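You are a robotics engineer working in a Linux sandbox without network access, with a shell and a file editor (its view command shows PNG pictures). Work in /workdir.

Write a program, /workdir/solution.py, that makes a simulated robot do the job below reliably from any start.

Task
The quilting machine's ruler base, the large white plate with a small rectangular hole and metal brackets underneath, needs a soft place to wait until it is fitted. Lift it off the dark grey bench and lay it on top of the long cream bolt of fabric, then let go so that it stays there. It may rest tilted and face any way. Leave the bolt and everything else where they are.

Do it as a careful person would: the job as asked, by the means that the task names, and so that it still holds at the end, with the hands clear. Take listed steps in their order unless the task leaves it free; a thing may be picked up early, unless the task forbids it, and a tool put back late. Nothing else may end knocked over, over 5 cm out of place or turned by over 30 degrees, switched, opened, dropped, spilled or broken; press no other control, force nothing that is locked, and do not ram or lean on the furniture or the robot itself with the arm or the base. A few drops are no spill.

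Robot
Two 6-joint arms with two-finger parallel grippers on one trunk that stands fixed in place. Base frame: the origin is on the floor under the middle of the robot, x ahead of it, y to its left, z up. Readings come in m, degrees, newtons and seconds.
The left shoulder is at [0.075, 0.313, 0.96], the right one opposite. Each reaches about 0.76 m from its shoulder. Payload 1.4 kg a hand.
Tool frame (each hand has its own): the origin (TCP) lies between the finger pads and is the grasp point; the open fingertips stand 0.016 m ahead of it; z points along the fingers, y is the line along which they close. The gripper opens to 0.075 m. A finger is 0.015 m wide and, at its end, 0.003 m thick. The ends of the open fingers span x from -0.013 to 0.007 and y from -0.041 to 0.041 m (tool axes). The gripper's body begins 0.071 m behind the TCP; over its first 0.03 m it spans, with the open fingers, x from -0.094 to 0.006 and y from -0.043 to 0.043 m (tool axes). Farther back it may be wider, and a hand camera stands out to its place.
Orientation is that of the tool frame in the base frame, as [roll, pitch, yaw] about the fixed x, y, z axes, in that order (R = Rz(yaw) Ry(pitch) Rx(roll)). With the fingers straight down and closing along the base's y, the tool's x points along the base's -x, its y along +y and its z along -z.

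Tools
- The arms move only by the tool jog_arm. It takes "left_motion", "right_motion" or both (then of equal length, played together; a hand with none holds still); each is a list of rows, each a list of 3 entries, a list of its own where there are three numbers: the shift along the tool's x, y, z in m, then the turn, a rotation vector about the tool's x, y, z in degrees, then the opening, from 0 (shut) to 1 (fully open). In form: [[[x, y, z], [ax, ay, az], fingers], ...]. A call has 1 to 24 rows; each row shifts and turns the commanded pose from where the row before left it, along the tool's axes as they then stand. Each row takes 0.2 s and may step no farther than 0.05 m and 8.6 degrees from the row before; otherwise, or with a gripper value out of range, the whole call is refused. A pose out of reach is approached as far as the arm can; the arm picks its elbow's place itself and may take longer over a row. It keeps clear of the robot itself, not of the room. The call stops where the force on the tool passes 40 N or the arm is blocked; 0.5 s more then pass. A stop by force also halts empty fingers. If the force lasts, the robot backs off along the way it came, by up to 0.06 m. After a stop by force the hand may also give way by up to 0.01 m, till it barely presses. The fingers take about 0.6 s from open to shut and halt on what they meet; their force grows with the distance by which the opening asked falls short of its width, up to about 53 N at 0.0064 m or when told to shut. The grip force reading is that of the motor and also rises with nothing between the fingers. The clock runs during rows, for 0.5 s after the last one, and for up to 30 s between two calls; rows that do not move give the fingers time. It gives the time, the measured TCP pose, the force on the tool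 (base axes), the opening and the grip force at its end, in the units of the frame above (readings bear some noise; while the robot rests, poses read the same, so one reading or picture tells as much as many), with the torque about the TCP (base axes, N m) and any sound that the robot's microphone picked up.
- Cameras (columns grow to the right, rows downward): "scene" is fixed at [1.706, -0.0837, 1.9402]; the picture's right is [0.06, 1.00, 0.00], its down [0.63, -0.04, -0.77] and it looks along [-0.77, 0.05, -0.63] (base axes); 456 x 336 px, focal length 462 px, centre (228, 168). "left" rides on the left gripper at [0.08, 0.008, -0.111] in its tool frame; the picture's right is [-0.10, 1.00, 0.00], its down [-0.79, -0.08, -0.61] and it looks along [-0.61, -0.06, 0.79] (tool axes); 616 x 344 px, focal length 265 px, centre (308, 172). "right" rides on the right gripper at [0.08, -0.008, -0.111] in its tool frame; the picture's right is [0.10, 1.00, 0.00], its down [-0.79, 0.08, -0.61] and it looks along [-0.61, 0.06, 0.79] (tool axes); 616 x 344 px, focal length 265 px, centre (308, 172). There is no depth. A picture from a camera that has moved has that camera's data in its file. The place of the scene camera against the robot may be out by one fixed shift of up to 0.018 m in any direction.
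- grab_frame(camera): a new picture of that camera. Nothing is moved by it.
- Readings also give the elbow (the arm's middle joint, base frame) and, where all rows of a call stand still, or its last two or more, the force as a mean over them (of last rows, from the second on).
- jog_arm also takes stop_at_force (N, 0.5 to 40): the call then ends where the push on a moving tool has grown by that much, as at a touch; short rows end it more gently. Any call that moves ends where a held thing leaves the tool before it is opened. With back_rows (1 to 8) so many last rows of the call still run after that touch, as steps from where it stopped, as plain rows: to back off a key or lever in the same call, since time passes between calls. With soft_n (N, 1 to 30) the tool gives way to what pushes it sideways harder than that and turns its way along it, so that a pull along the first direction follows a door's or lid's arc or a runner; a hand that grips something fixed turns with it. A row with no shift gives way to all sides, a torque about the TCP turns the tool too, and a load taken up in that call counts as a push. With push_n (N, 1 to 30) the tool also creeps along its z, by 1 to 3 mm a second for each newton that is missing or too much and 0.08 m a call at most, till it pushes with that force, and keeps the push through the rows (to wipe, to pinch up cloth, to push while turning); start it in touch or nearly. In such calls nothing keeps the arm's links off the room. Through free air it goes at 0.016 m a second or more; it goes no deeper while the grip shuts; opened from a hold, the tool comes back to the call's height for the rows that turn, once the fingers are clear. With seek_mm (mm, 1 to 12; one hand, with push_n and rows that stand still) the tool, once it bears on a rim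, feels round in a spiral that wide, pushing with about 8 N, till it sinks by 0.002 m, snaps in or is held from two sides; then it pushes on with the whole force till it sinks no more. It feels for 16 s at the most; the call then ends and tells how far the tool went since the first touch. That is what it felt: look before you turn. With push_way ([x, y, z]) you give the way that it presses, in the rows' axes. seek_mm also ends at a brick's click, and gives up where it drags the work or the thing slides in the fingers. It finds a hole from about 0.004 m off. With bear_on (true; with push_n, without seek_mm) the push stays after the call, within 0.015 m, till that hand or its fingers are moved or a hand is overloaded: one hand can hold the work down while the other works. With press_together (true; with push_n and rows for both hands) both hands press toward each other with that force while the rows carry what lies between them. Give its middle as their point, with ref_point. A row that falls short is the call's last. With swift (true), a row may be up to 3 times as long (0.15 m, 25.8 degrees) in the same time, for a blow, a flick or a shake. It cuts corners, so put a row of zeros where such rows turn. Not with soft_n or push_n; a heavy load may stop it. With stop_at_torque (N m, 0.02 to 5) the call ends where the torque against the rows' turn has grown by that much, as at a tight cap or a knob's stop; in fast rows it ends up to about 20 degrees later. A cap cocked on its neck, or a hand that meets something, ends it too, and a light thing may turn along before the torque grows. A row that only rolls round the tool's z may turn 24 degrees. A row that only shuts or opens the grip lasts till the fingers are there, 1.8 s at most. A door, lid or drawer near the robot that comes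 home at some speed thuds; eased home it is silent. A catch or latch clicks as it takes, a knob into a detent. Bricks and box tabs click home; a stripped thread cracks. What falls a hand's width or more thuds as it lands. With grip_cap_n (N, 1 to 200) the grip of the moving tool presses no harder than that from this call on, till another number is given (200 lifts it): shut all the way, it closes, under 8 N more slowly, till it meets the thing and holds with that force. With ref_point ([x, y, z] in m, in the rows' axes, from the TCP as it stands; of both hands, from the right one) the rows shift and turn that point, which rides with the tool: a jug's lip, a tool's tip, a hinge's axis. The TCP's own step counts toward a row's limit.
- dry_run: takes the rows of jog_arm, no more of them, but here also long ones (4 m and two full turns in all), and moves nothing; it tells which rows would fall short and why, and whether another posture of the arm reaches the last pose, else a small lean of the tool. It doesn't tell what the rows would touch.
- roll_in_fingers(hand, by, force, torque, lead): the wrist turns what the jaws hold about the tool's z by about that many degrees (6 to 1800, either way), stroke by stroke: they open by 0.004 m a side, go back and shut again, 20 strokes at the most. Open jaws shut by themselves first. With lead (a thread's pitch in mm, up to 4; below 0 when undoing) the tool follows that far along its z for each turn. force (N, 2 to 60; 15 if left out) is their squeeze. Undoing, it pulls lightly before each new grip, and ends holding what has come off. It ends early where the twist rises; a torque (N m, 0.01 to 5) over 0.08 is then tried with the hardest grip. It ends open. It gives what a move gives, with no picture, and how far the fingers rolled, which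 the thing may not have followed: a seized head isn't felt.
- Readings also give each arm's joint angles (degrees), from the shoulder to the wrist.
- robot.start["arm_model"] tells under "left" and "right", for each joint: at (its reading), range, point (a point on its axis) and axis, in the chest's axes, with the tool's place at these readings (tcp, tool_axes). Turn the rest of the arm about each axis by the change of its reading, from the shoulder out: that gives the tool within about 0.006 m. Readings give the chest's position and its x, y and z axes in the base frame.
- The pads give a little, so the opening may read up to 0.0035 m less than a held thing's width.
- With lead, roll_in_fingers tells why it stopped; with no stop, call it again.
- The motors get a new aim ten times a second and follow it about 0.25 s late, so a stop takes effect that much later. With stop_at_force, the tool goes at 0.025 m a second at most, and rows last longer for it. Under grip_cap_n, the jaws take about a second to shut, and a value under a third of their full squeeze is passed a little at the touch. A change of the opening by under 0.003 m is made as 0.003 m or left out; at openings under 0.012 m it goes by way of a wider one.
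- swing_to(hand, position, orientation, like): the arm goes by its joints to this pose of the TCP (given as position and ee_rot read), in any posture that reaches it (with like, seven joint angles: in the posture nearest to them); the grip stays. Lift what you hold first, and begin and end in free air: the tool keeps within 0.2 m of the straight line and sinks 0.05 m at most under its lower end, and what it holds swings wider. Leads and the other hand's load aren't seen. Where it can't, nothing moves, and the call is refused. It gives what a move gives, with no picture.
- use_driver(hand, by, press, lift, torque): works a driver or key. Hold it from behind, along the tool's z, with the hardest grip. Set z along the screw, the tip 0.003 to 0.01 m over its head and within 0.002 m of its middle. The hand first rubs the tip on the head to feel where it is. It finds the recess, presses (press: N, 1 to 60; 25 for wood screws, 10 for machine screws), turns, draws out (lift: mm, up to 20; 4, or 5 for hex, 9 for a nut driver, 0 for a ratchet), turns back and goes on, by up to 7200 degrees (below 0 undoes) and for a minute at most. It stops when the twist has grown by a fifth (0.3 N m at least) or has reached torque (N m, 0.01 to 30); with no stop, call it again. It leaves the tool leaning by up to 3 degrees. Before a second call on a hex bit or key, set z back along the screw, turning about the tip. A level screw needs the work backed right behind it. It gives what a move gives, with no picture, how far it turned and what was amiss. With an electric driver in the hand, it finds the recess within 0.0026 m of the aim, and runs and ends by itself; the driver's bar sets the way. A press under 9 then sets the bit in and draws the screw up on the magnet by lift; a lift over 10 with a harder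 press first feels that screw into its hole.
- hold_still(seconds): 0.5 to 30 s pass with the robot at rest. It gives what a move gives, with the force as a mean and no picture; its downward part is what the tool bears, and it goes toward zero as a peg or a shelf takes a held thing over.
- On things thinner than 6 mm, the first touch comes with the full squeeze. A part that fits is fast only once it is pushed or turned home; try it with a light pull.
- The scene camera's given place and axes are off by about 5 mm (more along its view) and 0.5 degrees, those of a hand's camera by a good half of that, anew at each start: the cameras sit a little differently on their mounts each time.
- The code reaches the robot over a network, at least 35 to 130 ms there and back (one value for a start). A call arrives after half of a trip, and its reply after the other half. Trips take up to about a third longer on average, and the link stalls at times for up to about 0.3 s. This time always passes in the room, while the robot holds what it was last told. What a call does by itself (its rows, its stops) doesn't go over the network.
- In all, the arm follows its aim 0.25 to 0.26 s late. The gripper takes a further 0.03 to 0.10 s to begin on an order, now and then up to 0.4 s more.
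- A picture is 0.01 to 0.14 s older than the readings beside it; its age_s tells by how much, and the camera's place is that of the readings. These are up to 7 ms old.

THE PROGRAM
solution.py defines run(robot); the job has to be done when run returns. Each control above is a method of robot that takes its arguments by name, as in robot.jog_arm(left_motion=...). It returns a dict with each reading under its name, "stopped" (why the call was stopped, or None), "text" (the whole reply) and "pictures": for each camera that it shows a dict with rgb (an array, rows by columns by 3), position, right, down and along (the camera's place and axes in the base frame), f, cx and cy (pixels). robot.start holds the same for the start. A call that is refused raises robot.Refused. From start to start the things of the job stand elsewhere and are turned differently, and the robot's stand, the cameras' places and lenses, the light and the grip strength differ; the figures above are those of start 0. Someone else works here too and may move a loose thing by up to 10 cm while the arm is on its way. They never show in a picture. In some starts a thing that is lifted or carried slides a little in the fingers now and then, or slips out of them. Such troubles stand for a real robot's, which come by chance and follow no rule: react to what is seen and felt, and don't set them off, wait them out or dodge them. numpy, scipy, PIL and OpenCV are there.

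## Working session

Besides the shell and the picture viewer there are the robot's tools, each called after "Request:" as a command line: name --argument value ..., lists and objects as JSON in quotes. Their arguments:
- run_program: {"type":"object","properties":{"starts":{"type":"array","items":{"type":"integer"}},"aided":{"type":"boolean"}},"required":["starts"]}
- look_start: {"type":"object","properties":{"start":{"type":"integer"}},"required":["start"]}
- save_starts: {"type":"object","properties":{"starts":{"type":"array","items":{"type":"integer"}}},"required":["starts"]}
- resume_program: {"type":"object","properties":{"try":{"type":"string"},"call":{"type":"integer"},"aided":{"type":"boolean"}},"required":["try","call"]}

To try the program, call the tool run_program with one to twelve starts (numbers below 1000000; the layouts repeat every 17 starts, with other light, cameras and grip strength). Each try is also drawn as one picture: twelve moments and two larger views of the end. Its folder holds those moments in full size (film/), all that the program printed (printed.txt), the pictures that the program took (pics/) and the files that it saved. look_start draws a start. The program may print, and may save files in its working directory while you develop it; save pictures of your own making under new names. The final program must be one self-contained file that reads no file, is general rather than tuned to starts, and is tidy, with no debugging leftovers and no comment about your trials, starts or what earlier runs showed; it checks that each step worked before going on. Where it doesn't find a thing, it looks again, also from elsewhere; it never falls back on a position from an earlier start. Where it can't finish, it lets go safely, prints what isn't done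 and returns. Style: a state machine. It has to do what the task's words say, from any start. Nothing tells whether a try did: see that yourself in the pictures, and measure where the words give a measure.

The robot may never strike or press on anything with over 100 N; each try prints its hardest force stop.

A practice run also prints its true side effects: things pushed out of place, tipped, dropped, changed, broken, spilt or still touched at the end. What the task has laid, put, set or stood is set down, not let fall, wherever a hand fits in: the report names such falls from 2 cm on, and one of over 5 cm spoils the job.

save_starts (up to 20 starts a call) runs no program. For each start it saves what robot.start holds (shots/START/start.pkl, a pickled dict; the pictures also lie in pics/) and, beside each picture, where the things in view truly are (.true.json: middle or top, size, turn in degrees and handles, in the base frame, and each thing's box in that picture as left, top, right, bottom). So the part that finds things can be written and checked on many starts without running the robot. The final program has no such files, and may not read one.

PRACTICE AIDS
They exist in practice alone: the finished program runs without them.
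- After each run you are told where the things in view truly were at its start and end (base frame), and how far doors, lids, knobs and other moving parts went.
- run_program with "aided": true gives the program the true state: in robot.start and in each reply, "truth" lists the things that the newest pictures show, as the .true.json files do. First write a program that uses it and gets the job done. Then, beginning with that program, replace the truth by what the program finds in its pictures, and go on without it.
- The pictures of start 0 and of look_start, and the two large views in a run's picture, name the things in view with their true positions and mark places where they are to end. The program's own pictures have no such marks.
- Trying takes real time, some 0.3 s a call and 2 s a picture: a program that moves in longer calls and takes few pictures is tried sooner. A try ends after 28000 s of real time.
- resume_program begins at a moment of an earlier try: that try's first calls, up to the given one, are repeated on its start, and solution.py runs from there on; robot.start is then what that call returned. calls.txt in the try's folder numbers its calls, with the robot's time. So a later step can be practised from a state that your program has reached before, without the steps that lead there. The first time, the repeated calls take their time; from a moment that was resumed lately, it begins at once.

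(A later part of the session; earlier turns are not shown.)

```bash
cd /workdir; ls -la . dev runs; cat dev/p1_geom.py
```

```text
.:
total 36
drwxr-xr-x  7 agent agent 4096 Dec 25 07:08 .
drwxr-xr-x 22 root  root  4096 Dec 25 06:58 ..
drwxr-xr-x  2 agent agent 4096 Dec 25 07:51 dev
drwxr-xr-x  2 agent agent 4096 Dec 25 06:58 pics
drwxr-xr-x  8 agent agent 4096 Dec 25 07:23 runs
drwxr-xr-x 77 agent agent 4096 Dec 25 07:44 shots
-rw-r--r--  1 agent agent 5691 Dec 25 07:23 solution.py
drwxr-xr-x  3 agent agent 4096 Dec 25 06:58 start0

dev:
total 7404
drwxr-xr-x 2 agent agent    4096 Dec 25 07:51 .
drwxr-xr-x 7 agent agent    4096 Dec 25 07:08 ..
-rw-r--r-- 1 agent agent    3877 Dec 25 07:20 base.py
-rw-r--r-- 1 agent agent     793 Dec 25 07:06 kin0.py
-rw-r--r-- 1 agent agent 2915086 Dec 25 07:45 m0.png
-rw-r--r-- 1 agent agent 3025336 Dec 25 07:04 m1.png
-rw-r--r-- 1 agent agent     658 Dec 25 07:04 mont.py
-rw-r--r-- 1 agent agent    9720 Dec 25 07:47 p1_geom.py
-rw-r--r-- 1 agent agent    6830 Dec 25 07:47 p2_plan.py
-rw-r--r-- 1 agent agent   12084 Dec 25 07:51 p3_see.py
-rw-r--r-- 1 agent agent    1754 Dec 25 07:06 pnp0.py
-rw-r--r-- 1 agent agent 1562967 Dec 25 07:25 s.png
-rw-r--r-- 1 agent agent     736 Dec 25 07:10 sheet.py
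-rw-r--r-- 1 agent agent     553 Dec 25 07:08 t1.py
-rw-r--r-- 1 agent agent    1416 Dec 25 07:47 tplan.py
-rw-r--r-- 1 agent agent    2299 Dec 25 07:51 tsee.py

runs:
total 32
drwxr-xr-x 8 agent agent 4096 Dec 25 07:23 .
drwxr-xr-x 7 agent agent 4096 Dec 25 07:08 ..
drwxr-xr-x 4 agent agent 4096 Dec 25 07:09 002_start2
drwxr-xr-x 4 agent agent 4096 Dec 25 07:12 003_start2
drwxr-xr-x 4 agent agent 4096 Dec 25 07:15 004_start2
drwxr-xr-x 4 agent agent 4096 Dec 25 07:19 005_start2
drwxr-xr-x 4 agent agent 4096 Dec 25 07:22 006_start2
drwxr-xr-x 4 agent agent 4096 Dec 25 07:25 007_start2
"""Lift the ruler base off the bench and lay it on the bolt of fabric.

The plate stands tilted on its low edge and on the clamp rod under its middle.
One hand takes it by the rim, carries it low and sets it down in the same
attitude, sloping along the bolt, so that rod and low edge both lie on cloth.
"""
import itertools
from collections import namedtuple

import cv2
import numpy as np
from scipy import ndimage
from scipy.spatial.transform import Rotation

# The things (m, degrees). Plate frame: origin in the middle of the top face,
# x along the long side, y toward the edge that stands high, z out of the top.
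BENCH_Z = 0.945
BOLT_HALF = np.array([0.28, 0.095])
BOLT_HEIGHT = 0.045
BOLT_TOP = BENCH_Z + BOLT_HEIGHT
PLATE_HALF = np.array([0.175, 0.1425])
PLATE_THICK = 0.008
PLATE_ROUND = 0.015
PLATE_WEIGHT = 10.0
REST_TILT = 25.2
REST_HEIGHT = 0.0675
MASS_CENTRE = np.array([0.0, 0.005, -0.01])
BRACKET_MID, BRACKET_HALF = np.array([-0.005, 0.03, -0.045]), np.array([0.06, 0.058, 0.04])
ROD_ENDS = np.array([[-0.055, 0.03, -0.086], [0.05, 0.03, -0.086]])

# The arms. Joint vectors leave out the third, fixed joint of the readings.
HANDS = ("left", "right")
SIDE = {"left": 1.0, "right": -1.0}
JOINT_LOW = np.array([-148.0, -88.0, 14.0, -88.0, 2.0, -118.0])
JOINT_HIGH = np.array([173.0, 118.0, 175.0, 88.0, 178.0, 118.0])
STIFFNESS = np.array([80.0, 80.0, 80.0, 11.0, 11.0, 11.0])
UPPER_ARM, FOREARM, WRIST_LINK = 0.264, np.array([0.245, 0.0, 0.06]), 0.074
WRIST_TO_TCP = np.array([0.044, 0.0, 0.1663])
FLANGE_TO_TOOL = np.array([[0.0, 0.0, 1.0], [0.0, 1.0, 0.0], [-1.0, 0.0, 0.0]])
PARK = np.array([-50.0, -35.0, 110.0, 45.0, 90.0, 0.0])


# ---------------------------------------------------------------- geometry

def turn(axis, degrees):
    """Rotation matrices about axis 0, 1 or 2, for one angle or an array of them."""
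    a = np.radians(np.asarray(degrees, float))
    i, j = (axis + 1) % 3, (axis + 2) % 3
    R = np.zeros(a.shape + (3, 3))
    R[..., axis, axis] = 1.0
    R[..., i, i] = R[..., j, j] = np.cos(a)
    R[..., j, i], R[..., i, j] = np.sin(a), -np.sin(a)
    return R


def pose(R, p):
    R, p = np.asarray(R, float), np.asarray(p, float)
    T = np.zeros(np.broadcast_shapes(R.shape[:-2], p.shape[:-1]) + (4, 4))
    T[..., :3, :3], T[..., :3, 3], T[..., 3, 3] = R, p, 1.0
    return T


def shift(x, y, z):
    return pose(np.eye(3), np.stack(np.broadcast_arrays(x, y, z), -1))


def inverse(T):
    Rt = np.swapaxes(T[..., :3, :3], -1, -2)
    return pose(Rt, -(Rt @ T[..., :3, 3:])[..., 0])


def carry_points(T, points):
    return points @ np.swapaxes(T[..., :3, :3], -1, -2) + T[..., None, :3, 3]


def nudged(T, step):
    """T moved by step[:3] and turned about its own origin by step[3:] (base axes, radians)."""
    return pose(Rotation.from_rotvec(step[3:]).as_matrix() @ T[:3, :3], T[:3, 3] + step[:3])


def difference(T, T0):
    """The step that nudges T0 into T."""
    return np.r_[T[:3, 3] - T0[:3, 3], Rotation.from_matrix(T[:3, :3] @ T0[:3, :3].T).as_rotvec()]


def apart(T, T0):
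    """Distance (m) and angle (degrees) between two poses."""
    d = difference(T, T0)
    return np.linalg.norm(d[:3]), np.degrees(np.linalg.norm(d[3:]))


def wrap(degrees):
    return (degrees + 180.0) % 360.0 - 180.0


def heading(T):
    return np.degrees(np.arctan2(T[..., 1, 0], T[..., 0, 0]))


def tilt(T):
    return np.degrees(np.arccos(np.clip(T[..., 2, 2], -1, 1)))


def box_gap(points, half):
    """Signed distance of points from a box about the origin."""
    d = np.abs(points) - half
    return np.linalg.norm(np.maximum(d, 0), axis=-1) + np.minimum(d.max(-1), 0)


def segment_gap(points, a, b):
    t = np.clip(((points - a) * (b - a)).sum(-1) / ((b - a) ** 2).sum(-1), 0, 1)
    return np.linalg.norm(points - a - t[..., None] * (b - a), axis=-1)


def rim_gap(xy):
    """Signed distance from the plate's outline, in its plane."""
    return box_gap(xy, PLATE_HALF - PLATE_ROUND) - PLATE_ROUND


def resting(x, y, yaw, surface):
    """Pose of the plate as it stands on a level surface."""
    return pose(turn(2, yaw) @ turn(0, REST_TILT), np.stack(np.broadcast_arrays(x, y, surface + REST_HEIGHT), -1))


def plate_hull():
    """Points on the plate's underside and on the bracket that may touch something."""
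    xs, ys = np.linspace(-1, 1, 7) * (PLATE_HALF[0] - 0.004), np.linspace(-1, 1, 6) * (PLATE_HALF[1] - 0.002)
    under = [[x, y, -PLATE_THICK] for x in xs for y in ys]
    tabs = [[x, 0.085, -0.062] for x in (-0.04, 0.04)]
    return np.vstack([under, tabs, ROD_ENDS, ROD_ENDS.mean(0)])


PLATE_HULL = plate_hull()


# -------------------------------------------------------------- kinematics

def arm_base(hand):
    return np.array([0.06, 0.3 * SIDE[hand], 0.96])


def forward(hand, q):
    """Tool pose, and a point on and the axis of each joint, for joint vectors q."""
    q, s = np.asarray(q, float), SIDE[hand]
    R1 = turn(2, -s * q[..., 0])
    R2 = R1 @ turn(1, q[..., 1])
    R3 = R2 @ turn(1, q[..., 2] - 90)
    R4 = R3 @ turn(1, q[..., 3])
    R5 = R4 @ turn(2, s * (q[..., 4] - 90))
    R = R5 @ turn(0, -s * q[..., 5]) @ FLANGE_TO_TOOL
    shoulder = arm_base(hand) + 0.02 * R1[..., 0]
    elbow = shoulder + UPPER_ARM * R2[..., 2]
    bend = elbow + R3 @ FOREARM
    wrist = bend + WRIST_LINK * R4[..., 0]
    points = np.stack([shoulder - 0.02 * R1[..., 0], shoulder, elbow, bend, wrist, wrist], -2)
    axes = np.stack([-s * R1[..., 2], R1[..., 1], R1[..., 1], R1[..., 1], s * R4[..., 2], -s * R5[..., 0]], -2)
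    return pose(R, wrist + R @ WRIST_TO_TCP), points, axes


def joints_for(hand, T):
    """Joint vectors that give the tool poses T; nan where a pose is too far."""
    s, R = SIDE[hand], T[..., :3, :3]
    w = T[..., :3, 3] - R @ WRIST_TO_TCP - arm_base(hand)
    azimuth = np.degrees(np.arctan2(w[..., 1], w[..., 0]))
    M = turn(2, -azimuth) @ R @ FLANGE_TO_TOOL.T
    pitch = np.arctan2(-M[..., 2, 0], M[..., 0, 0])
    r = np.hypot(w[..., 0], w[..., 1]) - 0.02 - WRIST_LINK * np.cos(pitch)
    z = w[..., 2] + WRIST_LINK * np.sin(pitch)
    d, fore = np.hypot(r, z), np.linalg.norm(FOREARM)
    with np.errstate(invalid="ignore"):
        shoulder = np.arctan2(r, z) - np.arccos((d * d + UPPER_ARM ** 2 - fore ** 2) / (2 * d * UPPER_ARM))
        elbow = np.arccos((d * d - UPPER_ARM ** 2 - fore ** 2) / (2 * fore * UPPER_ARM))
    elbow = elbow + np.arctan2(FOREARM[2], FOREARM[0])
    return np.stack([-s * azimuth, np.degrees(shoulder), np.degrees(elbow),
                     wrap(np.degrees(pitch - shoulder - elbow) + 90),
                     90 + s * np.degrees(np.arcsin(np.clip(M[..., 1, 0], -1, 1))),
                     -s * np.degrees(np.arctan2(-M[..., 1, 2], M[..., 1, 1]))], -1)


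def joint_room(q):
    """Degrees to the nearest joint limit; very negative where there is no solution."""
    return np.nan_to_num(np.minimum(q - JOINT_LOW, JOINT_HIGH - q).min(-1), nan=-90.0)


def sag(hand, q, grip):
    """Degrees by which the soft joints give under the plate; grip is the tool's pose on the plate."""
    T, points, axes = forward(hand, q)
    centre = carry_points(T @ inverse(grip), MASS_CENTRE[None])
    torque = (np.cross(centre - points, [0, 0, -PLATE_WEIGHT]) * axes).sum(-1)
    return np.degrees(torque / STIFFNESS)


# Balls (x, y, z, radius in the tool frame) that cover a hand behind its fingers.
HAND_BALLS = np.array(
    [[x, y, -0.086, 0.018] for x in (-0.078, -0.044, -0.01) for y in (-0.03, 0.03)]
    + [[-0.044, 0, z, 0.038] for z in (-0.125, -0.165)]
    + [[0.035, 0, -0.12, 0.018], [0.085, 0, -0.115, 0.026]])


def finger_balls(width):
    side = [[-0.003, 0.002, 0.012, 0.005], [-0.01, 0.005, -0.02, 0.01], [-0.025, 0.012, -0.055, 0.016]]
    return np.array([[x, s * (width / 2 + y), z, r] for x, y, z, r in side for s in (-1, 1)])


def arm_balls(hand, q, width):
    """Centres and radii of balls that cover fingers (the first six), hand, wrist and forearm."""
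    T, points, axes = forward(hand, q)
    balls = np.vstack([finger_balls(width), HAND_BALLS])
    elbow, bend, wrist = points[..., 2, :], points[..., 3, :], points[..., 4, :]
    links = [wrist + 0.055 * SIDE[hand] * axes[..., 4, :], bend] + [elbow + t * (bend - elbow) for t in (0, 0.33, 0.66)]
    centres = np.concatenate([carry_points(T, balls[:, :3]), np.stack(links, -2)], -2)
    return centres, np.r_[balls[:, 3], 0.035, 0.045, 0.045, 0.035, 0.035]


def bolt_gap(points, bolt):
    local = carry_points(inverse(bolt), points) - [0, 0, BOLT_HEIGHT / 2]
    return box_gap(local, np.r_[BOLT_HALF, BOLT_HEIGHT / 2])


def plate_gap(points, plate):
    local = carry_points(inverse(plate), points)
    sheet = np.hypot(np.maximum(rim_gap(local[..., :2]), 0), local[..., 2] + PLATE_THICK / 2) - PLATE_THICK / 2
    return np.minimum(sheet, box_gap(local - BRACKET_MID, BRACKET_HALF))


def trunk_gap(points):
    """Distance from the trunk's beam and post, and from the arms' feet."""
    gaps = [box_gap(points - [0.04, 0, 0.87], [0.1, 0.42, 0.05]),
            np.hypot(points[..., 0], points[..., 1]) - 0.035]
    gaps += [segment_gap(points, arm_base(h) - [0, 0, 0.05], arm_base(h)) - 0.055 for h in HANDS]
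    return np.min(gaps, 0)


def room_gap(hand, q, bolt, width):
    """Least distance of the arm from the bench, the bolt, the trunk and its own upper arm."""
    centres, radii = arm_balls(hand, q, width)
    gap = np.minimum(centres[..., 2] - BENCH_Z, trunk_gap(centres))
    if bolt is not None:
        gap = np.minimum(gap, bolt_gap(centres, bolt))
    points = forward(hand, q)[1]
    own = segment_gap(centres[..., :-3, :], points[..., 1:2, :], points[..., 2:3, :]) - 0.04 - radii[:-3]
    return np.nan_to_num(np.minimum((gap - radii).min(-1), own.min(-1)), nan=-1.0)
```

```bash
cd /workdir; cat dev/p2_plan.py; cat dev/tplan.py
```

```text
# ---------------------------------------------------------------- planning

OPEN_WIDTH = 0.06
BACK_OFF = 0.10
CARRY_CLEARANCE = 0.035

Plan = namedtuple("Plan", "cost hand grip goal on_bolt")


def make_grips():
    """Tool poses on the plate: fingers flat on its faces, pushed in deep, aimed near its centre of mass."""
    grips, costs = [], []
    reach = np.arange(0.24, 0.06, -0.002)
    pad = np.array([[x, 0, z] for x, z in ((0.006, 0.016), (-0.013, 0.016), (0.004, -0.03), (-0.022, -0.03))])
    for direction, aside, up in itertools.product(range(-180, 180, 5), (-0.024, -0.012, 0, 0.012, 0.024), (1, -1)):
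        z = turn(2, direction)[:, 0]
        y = np.array([0.0, 0.0, up])
        x = np.cross(y, z)
        middle = np.r_[MASS_CENTRE[:2], -PLATE_THICK / 2] + (aside + 0.008) * x
        T = pose(np.stack([x, y, z], 1), middle - reach[:, None] * z)
        body = rim_gap(carry_points(T, HAND_BALLS[:, :3])[..., :2]) - HAND_BALLS[:, 3]
        pads = carry_points(T, pad)[..., :2]
        free = (body.min(1) > 0.012) & (box_gap(pads - BRACKET_MID[:2], BRACKET_HALF[:2]).min(1) > 0.018)
        deepest = np.argmin(free) - 1
        cover = -rim_gap(pads[deepest]).max()
        if deepest >= 0 and cover > 0.002:
            grips.append(T[deepest])
            costs.append(8 * reach[deepest] + 15 * abs(aside) + 60 * max(0.014 - cover, 0))
    return np.array(grips), np.array(costs) - min(costs)


GRIPS, GRIP_COSTS = make_grips()


def shortfall(value, wanted, least):
    """0 where value is as wanted, 1 where it is the least that will do, infinite below that."""
    return np.where(value < least, np.inf, (np.maximum(wanted - value, 0) / (wanted - least)) ** 2)


def posture_cost(hand, T, bolt, grip=None):
    """How badly the arm fits at the tool poses T; with a grip, as it bears the plate there."""
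    q = joints_for(hand, T)
    room, cost = joint_room(q), np.full(q.shape[:-1], np.inf)
    ok = room > 2
    if ok.any():
        q, room = q[ok], room[ok]
        gap = room_gap(hand, q, bolt, OPEN_WIDTH if grip is None else PLATE_THICK)
        straight = q[..., 2] - JOINT_LOW[2]
        if grip is not None:
            grip = np.broadcast_to(grip, T.shape)[ok]
            room = np.minimum(room, joint_room(q - sag(hand, q, grip)))
            gap = np.minimum(gap, trunk_gap(carry_points(T[ok] @ inverse(grip), PLATE_HULL)).min(-1) - 0.02)
        cost[ok] = shortfall(room, 14, 4) + shortfall(straight, 45, 18) + shortfall(gap, 0.04, 0.008)
    return cost


def lookout(T, plate):
    """Where the hand stands to look at the plate before it takes it at T."""
    return shift(*(0.075 * plate[:3, 2])) @ T @ shift(0, 0, -BACK_OFF)


def bolt_goals(bolt):
    """Poses of the plate on the bolt, with a cost for lying askew or far from the middle."""
    end, skew, along = (a.ravel() for a in np.meshgrid((0, 180), np.arange(-50, 51, 5), np.arange(-0.16, 0.161, 0.02)))
    rod_along, foot_along = along - 0.063, along + 0.126 / np.cos(np.radians(np.minimum(np.abs(skew), 40)))
    fits = (rod_along > -BOLT_HALF[0] + 0.075) & (foot_along < BOLT_HALF[0] - 0.03)
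    frame = bolt @ pose(turn(2, end), np.zeros(3))
    goals = frame @ resting(along, -best_offset(skew), 90 - skew, BOLT_HEIGHT)
    return goals[fits], (1.5 * (np.abs(skew) / 45) ** 3 + (along / 0.12) ** 2)[fits]


def best_offset(skew):
    """How far the bolt's axis should pass beside the plate's middle to bear rod and low edge alike."""
    return 0.048 * np.sin(np.radians(skew))


def bench_goals(bolt, plate):
    """Poses of the plate on the bench, clear of the bolt, between where it lies and the bolt."""
    dx, dy, yaw = (a.ravel() for a in np.meshgrid(np.arange(-0.04, 0.17, 0.04), np.arange(-0.28, 0.01, 0.04),
                                                  np.arange(-90, 91, 15)))
    goals = resting(plate[0, 3] + dx, plate[1, 3] + dy, yaw, BENCH_Z)
    hull = carry_points(goals, PLATE_HULL)
    feet = np.where(hull[..., 2] < BENCH_Z + 0.01, hull[..., 0], np.inf).min(-1)
    return goals[(bolt_gap(hull, bolt).min(-1) > 0.03) & (feet > 0.38)]


def carry_path(hand, start, goal, count):
    """Plate poses from start to goal that sweep round the arm's base."""
    t = np.linspace(0, 1, count)
    base = arm_base(hand)
    a, b = start[:3, 3] - base, goal[:3, 3] - base
    azimuth = np.degrees([np.arctan2(a[1], a[0]), np.arctan2(b[1], b[0])])
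    first, last = (inverse(pose(turn(2, z), base)) @ T for z, T in zip(azimuth, (start, goal)))
    spin = wrap(heading(last) - heading(first))
    lean = difference(last, pose(turn(2, spin), np.zeros(3)) @ first)[3:]
    R = turn(2, (t - 1) * spin) @ Rotation.from_rotvec(t[:, None] * lean).as_matrix() @ turn(2, spin) @ first[:3, :3]
    local = pose(R, first[:3, 3] + t[:, None] * (last[:3, 3] - first[:3, 3]))
    return pose(turn(2, azimuth[0] + t * (azimuth[1] - azimuth[0])), base) @ local


def aloft(plate):
    """The plate's pose raised or lowered to just clear the top of the bolt."""
    lowest = carry_points(plate, PLATE_HULL)[..., 2].min(-1)
    return shift(0, 0, BOLT_TOP + CARRY_CLEARANCE - lowest) @ plate


def pick_costs(hand, plate, bolt, grips):
    T = plate @ grips
    return np.max([posture_cost(hand, T, bolt), posture_cost(hand, T @ shift(0, 0, -BACK_OFF), bolt),
                   posture_cost(hand, lookout(T, plate), bolt), posture_cost(hand, aloft(plate) @ grips, bolt, grips)], 0)


def place_costs(hand, goals, bolt, grips):
    T = goals @ grips
    return np.max([posture_cost(hand, T, bolt), posture_cost(hand, T @ shift(0, 0, -BACK_OFF), bolt),
                   posture_cost(hand, aloft(goals) @ grips, bolt, grips)], 0)


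def best_move(hand, plate, bolt, grips, grip_costs, goals, goal_costs, on_bolt):
    """The cheapest pair of grip and goal between which the hand can carry the plate, or None."""
    if len(grips) == 0 or len(goals) == 0:
        return None
    costs = grip_costs[:, None] + goal_costs + place_costs(hand, goals[None], bolt, grips[:, None])
    for flat in np.argsort(costs, axis=None)[:60]:
        i, j = np.unravel_index(flat, costs.shape)
        if not np.isfinite(costs[i, j]):
            break
        path = carry_path(hand, aloft(plate), aloft(goals[j]), 14)
        if np.isfinite(posture_cost(hand, path @ grips[i], bolt, grips[i])).all():
            return Plan(float(costs[i, j]), hand, grips[i], goals[j], on_bolt)
    return None


def usable_grips(hand, plate, bolt):
    costs = GRIP_COSTS + pick_costs(hand, plate, bolt, GRIPS)
    return GRIPS[np.isfinite(costs)], costs[np.isfinite(costs)]


def plan_direct(plate, bolt, hands=HANDS):
    goals, goal_costs = bolt_goals(bolt)
    plans = [best_move(h, plate, bolt, *usable_grips(h, plate, bolt), goals, goal_costs, True) for h in hands]
    return min((p for p in plans if p), key=lambda p: p.cost, default=None)

import json,time,sys
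exec(open('dev/p1_geom.py').read()+open('dev/p2_plan.py').read())
np.set_printoptions(precision=3,suppress=True,linewidth=200)
def layout(s):
    t=json.load(open(f'shots/{s}/pics/000_scene.true.json'))['things']
    p=next(x for x in t if x['name']=='ruler base');b=next(x for x in t if x['name']=='fabric bolt')
    P=resting(*p['centre'][:2],p['yaw'],BENCH_Z);P[:2,3]+=.0425*P[:2,2]
    return P,pose(turn(2,b['yaw']),[*b['centre'][:2],BENCH_Z])
def desc(p,B):
    if p is None: return 'None'
    g=p.grip;l=inverse(B)@p.goal;sk=wrap(2*(90-heading(l)))/2
    return f"{p.hand} cost {p.cost:.2f} grip {g[:2,3]} hd {np.degrees(np.arctan2(g[1,2],g[0,2])):.0f} up {g[2,1]:.0f} along {l[0,3]:.2f} skew {sk:.0f} yaw {heading(p.goal):.0f} q {joints_for(p.hand,p.goal@g).round(0)}"
if __name__=='__main__':
    print(len(GRIPS),len(bolt_goals(np.eye(4))[0]))
    q=np.array([-1.9,-17.7,110.2,22.5,59.4,60.4]);g=pose(np.stack([[-.574,-.819,0],[0,0,-1],[.819,-.574,0]],1),[-.122,.098,-.004])
    print(sag('left',q,g),joints_for('left',forward('left',q)[0]),joints_for('right',forward('right',q)[0]))
    print(sag('left',np.array([-32.5,-14.5,104,27.2,30.7,45.1]),g),sag('left',np.array([-15.1,-11.5,83.3,21.3,90.7,66.4]),g))
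    for s in range(17):
        P,B=layout(s);t=time.time()
        for h in HANDS: print(s,len(usable_grips(h,P,B)[0]),desc(plan_direct(P,B,[h]),B))
    print(time.time()-t)
```

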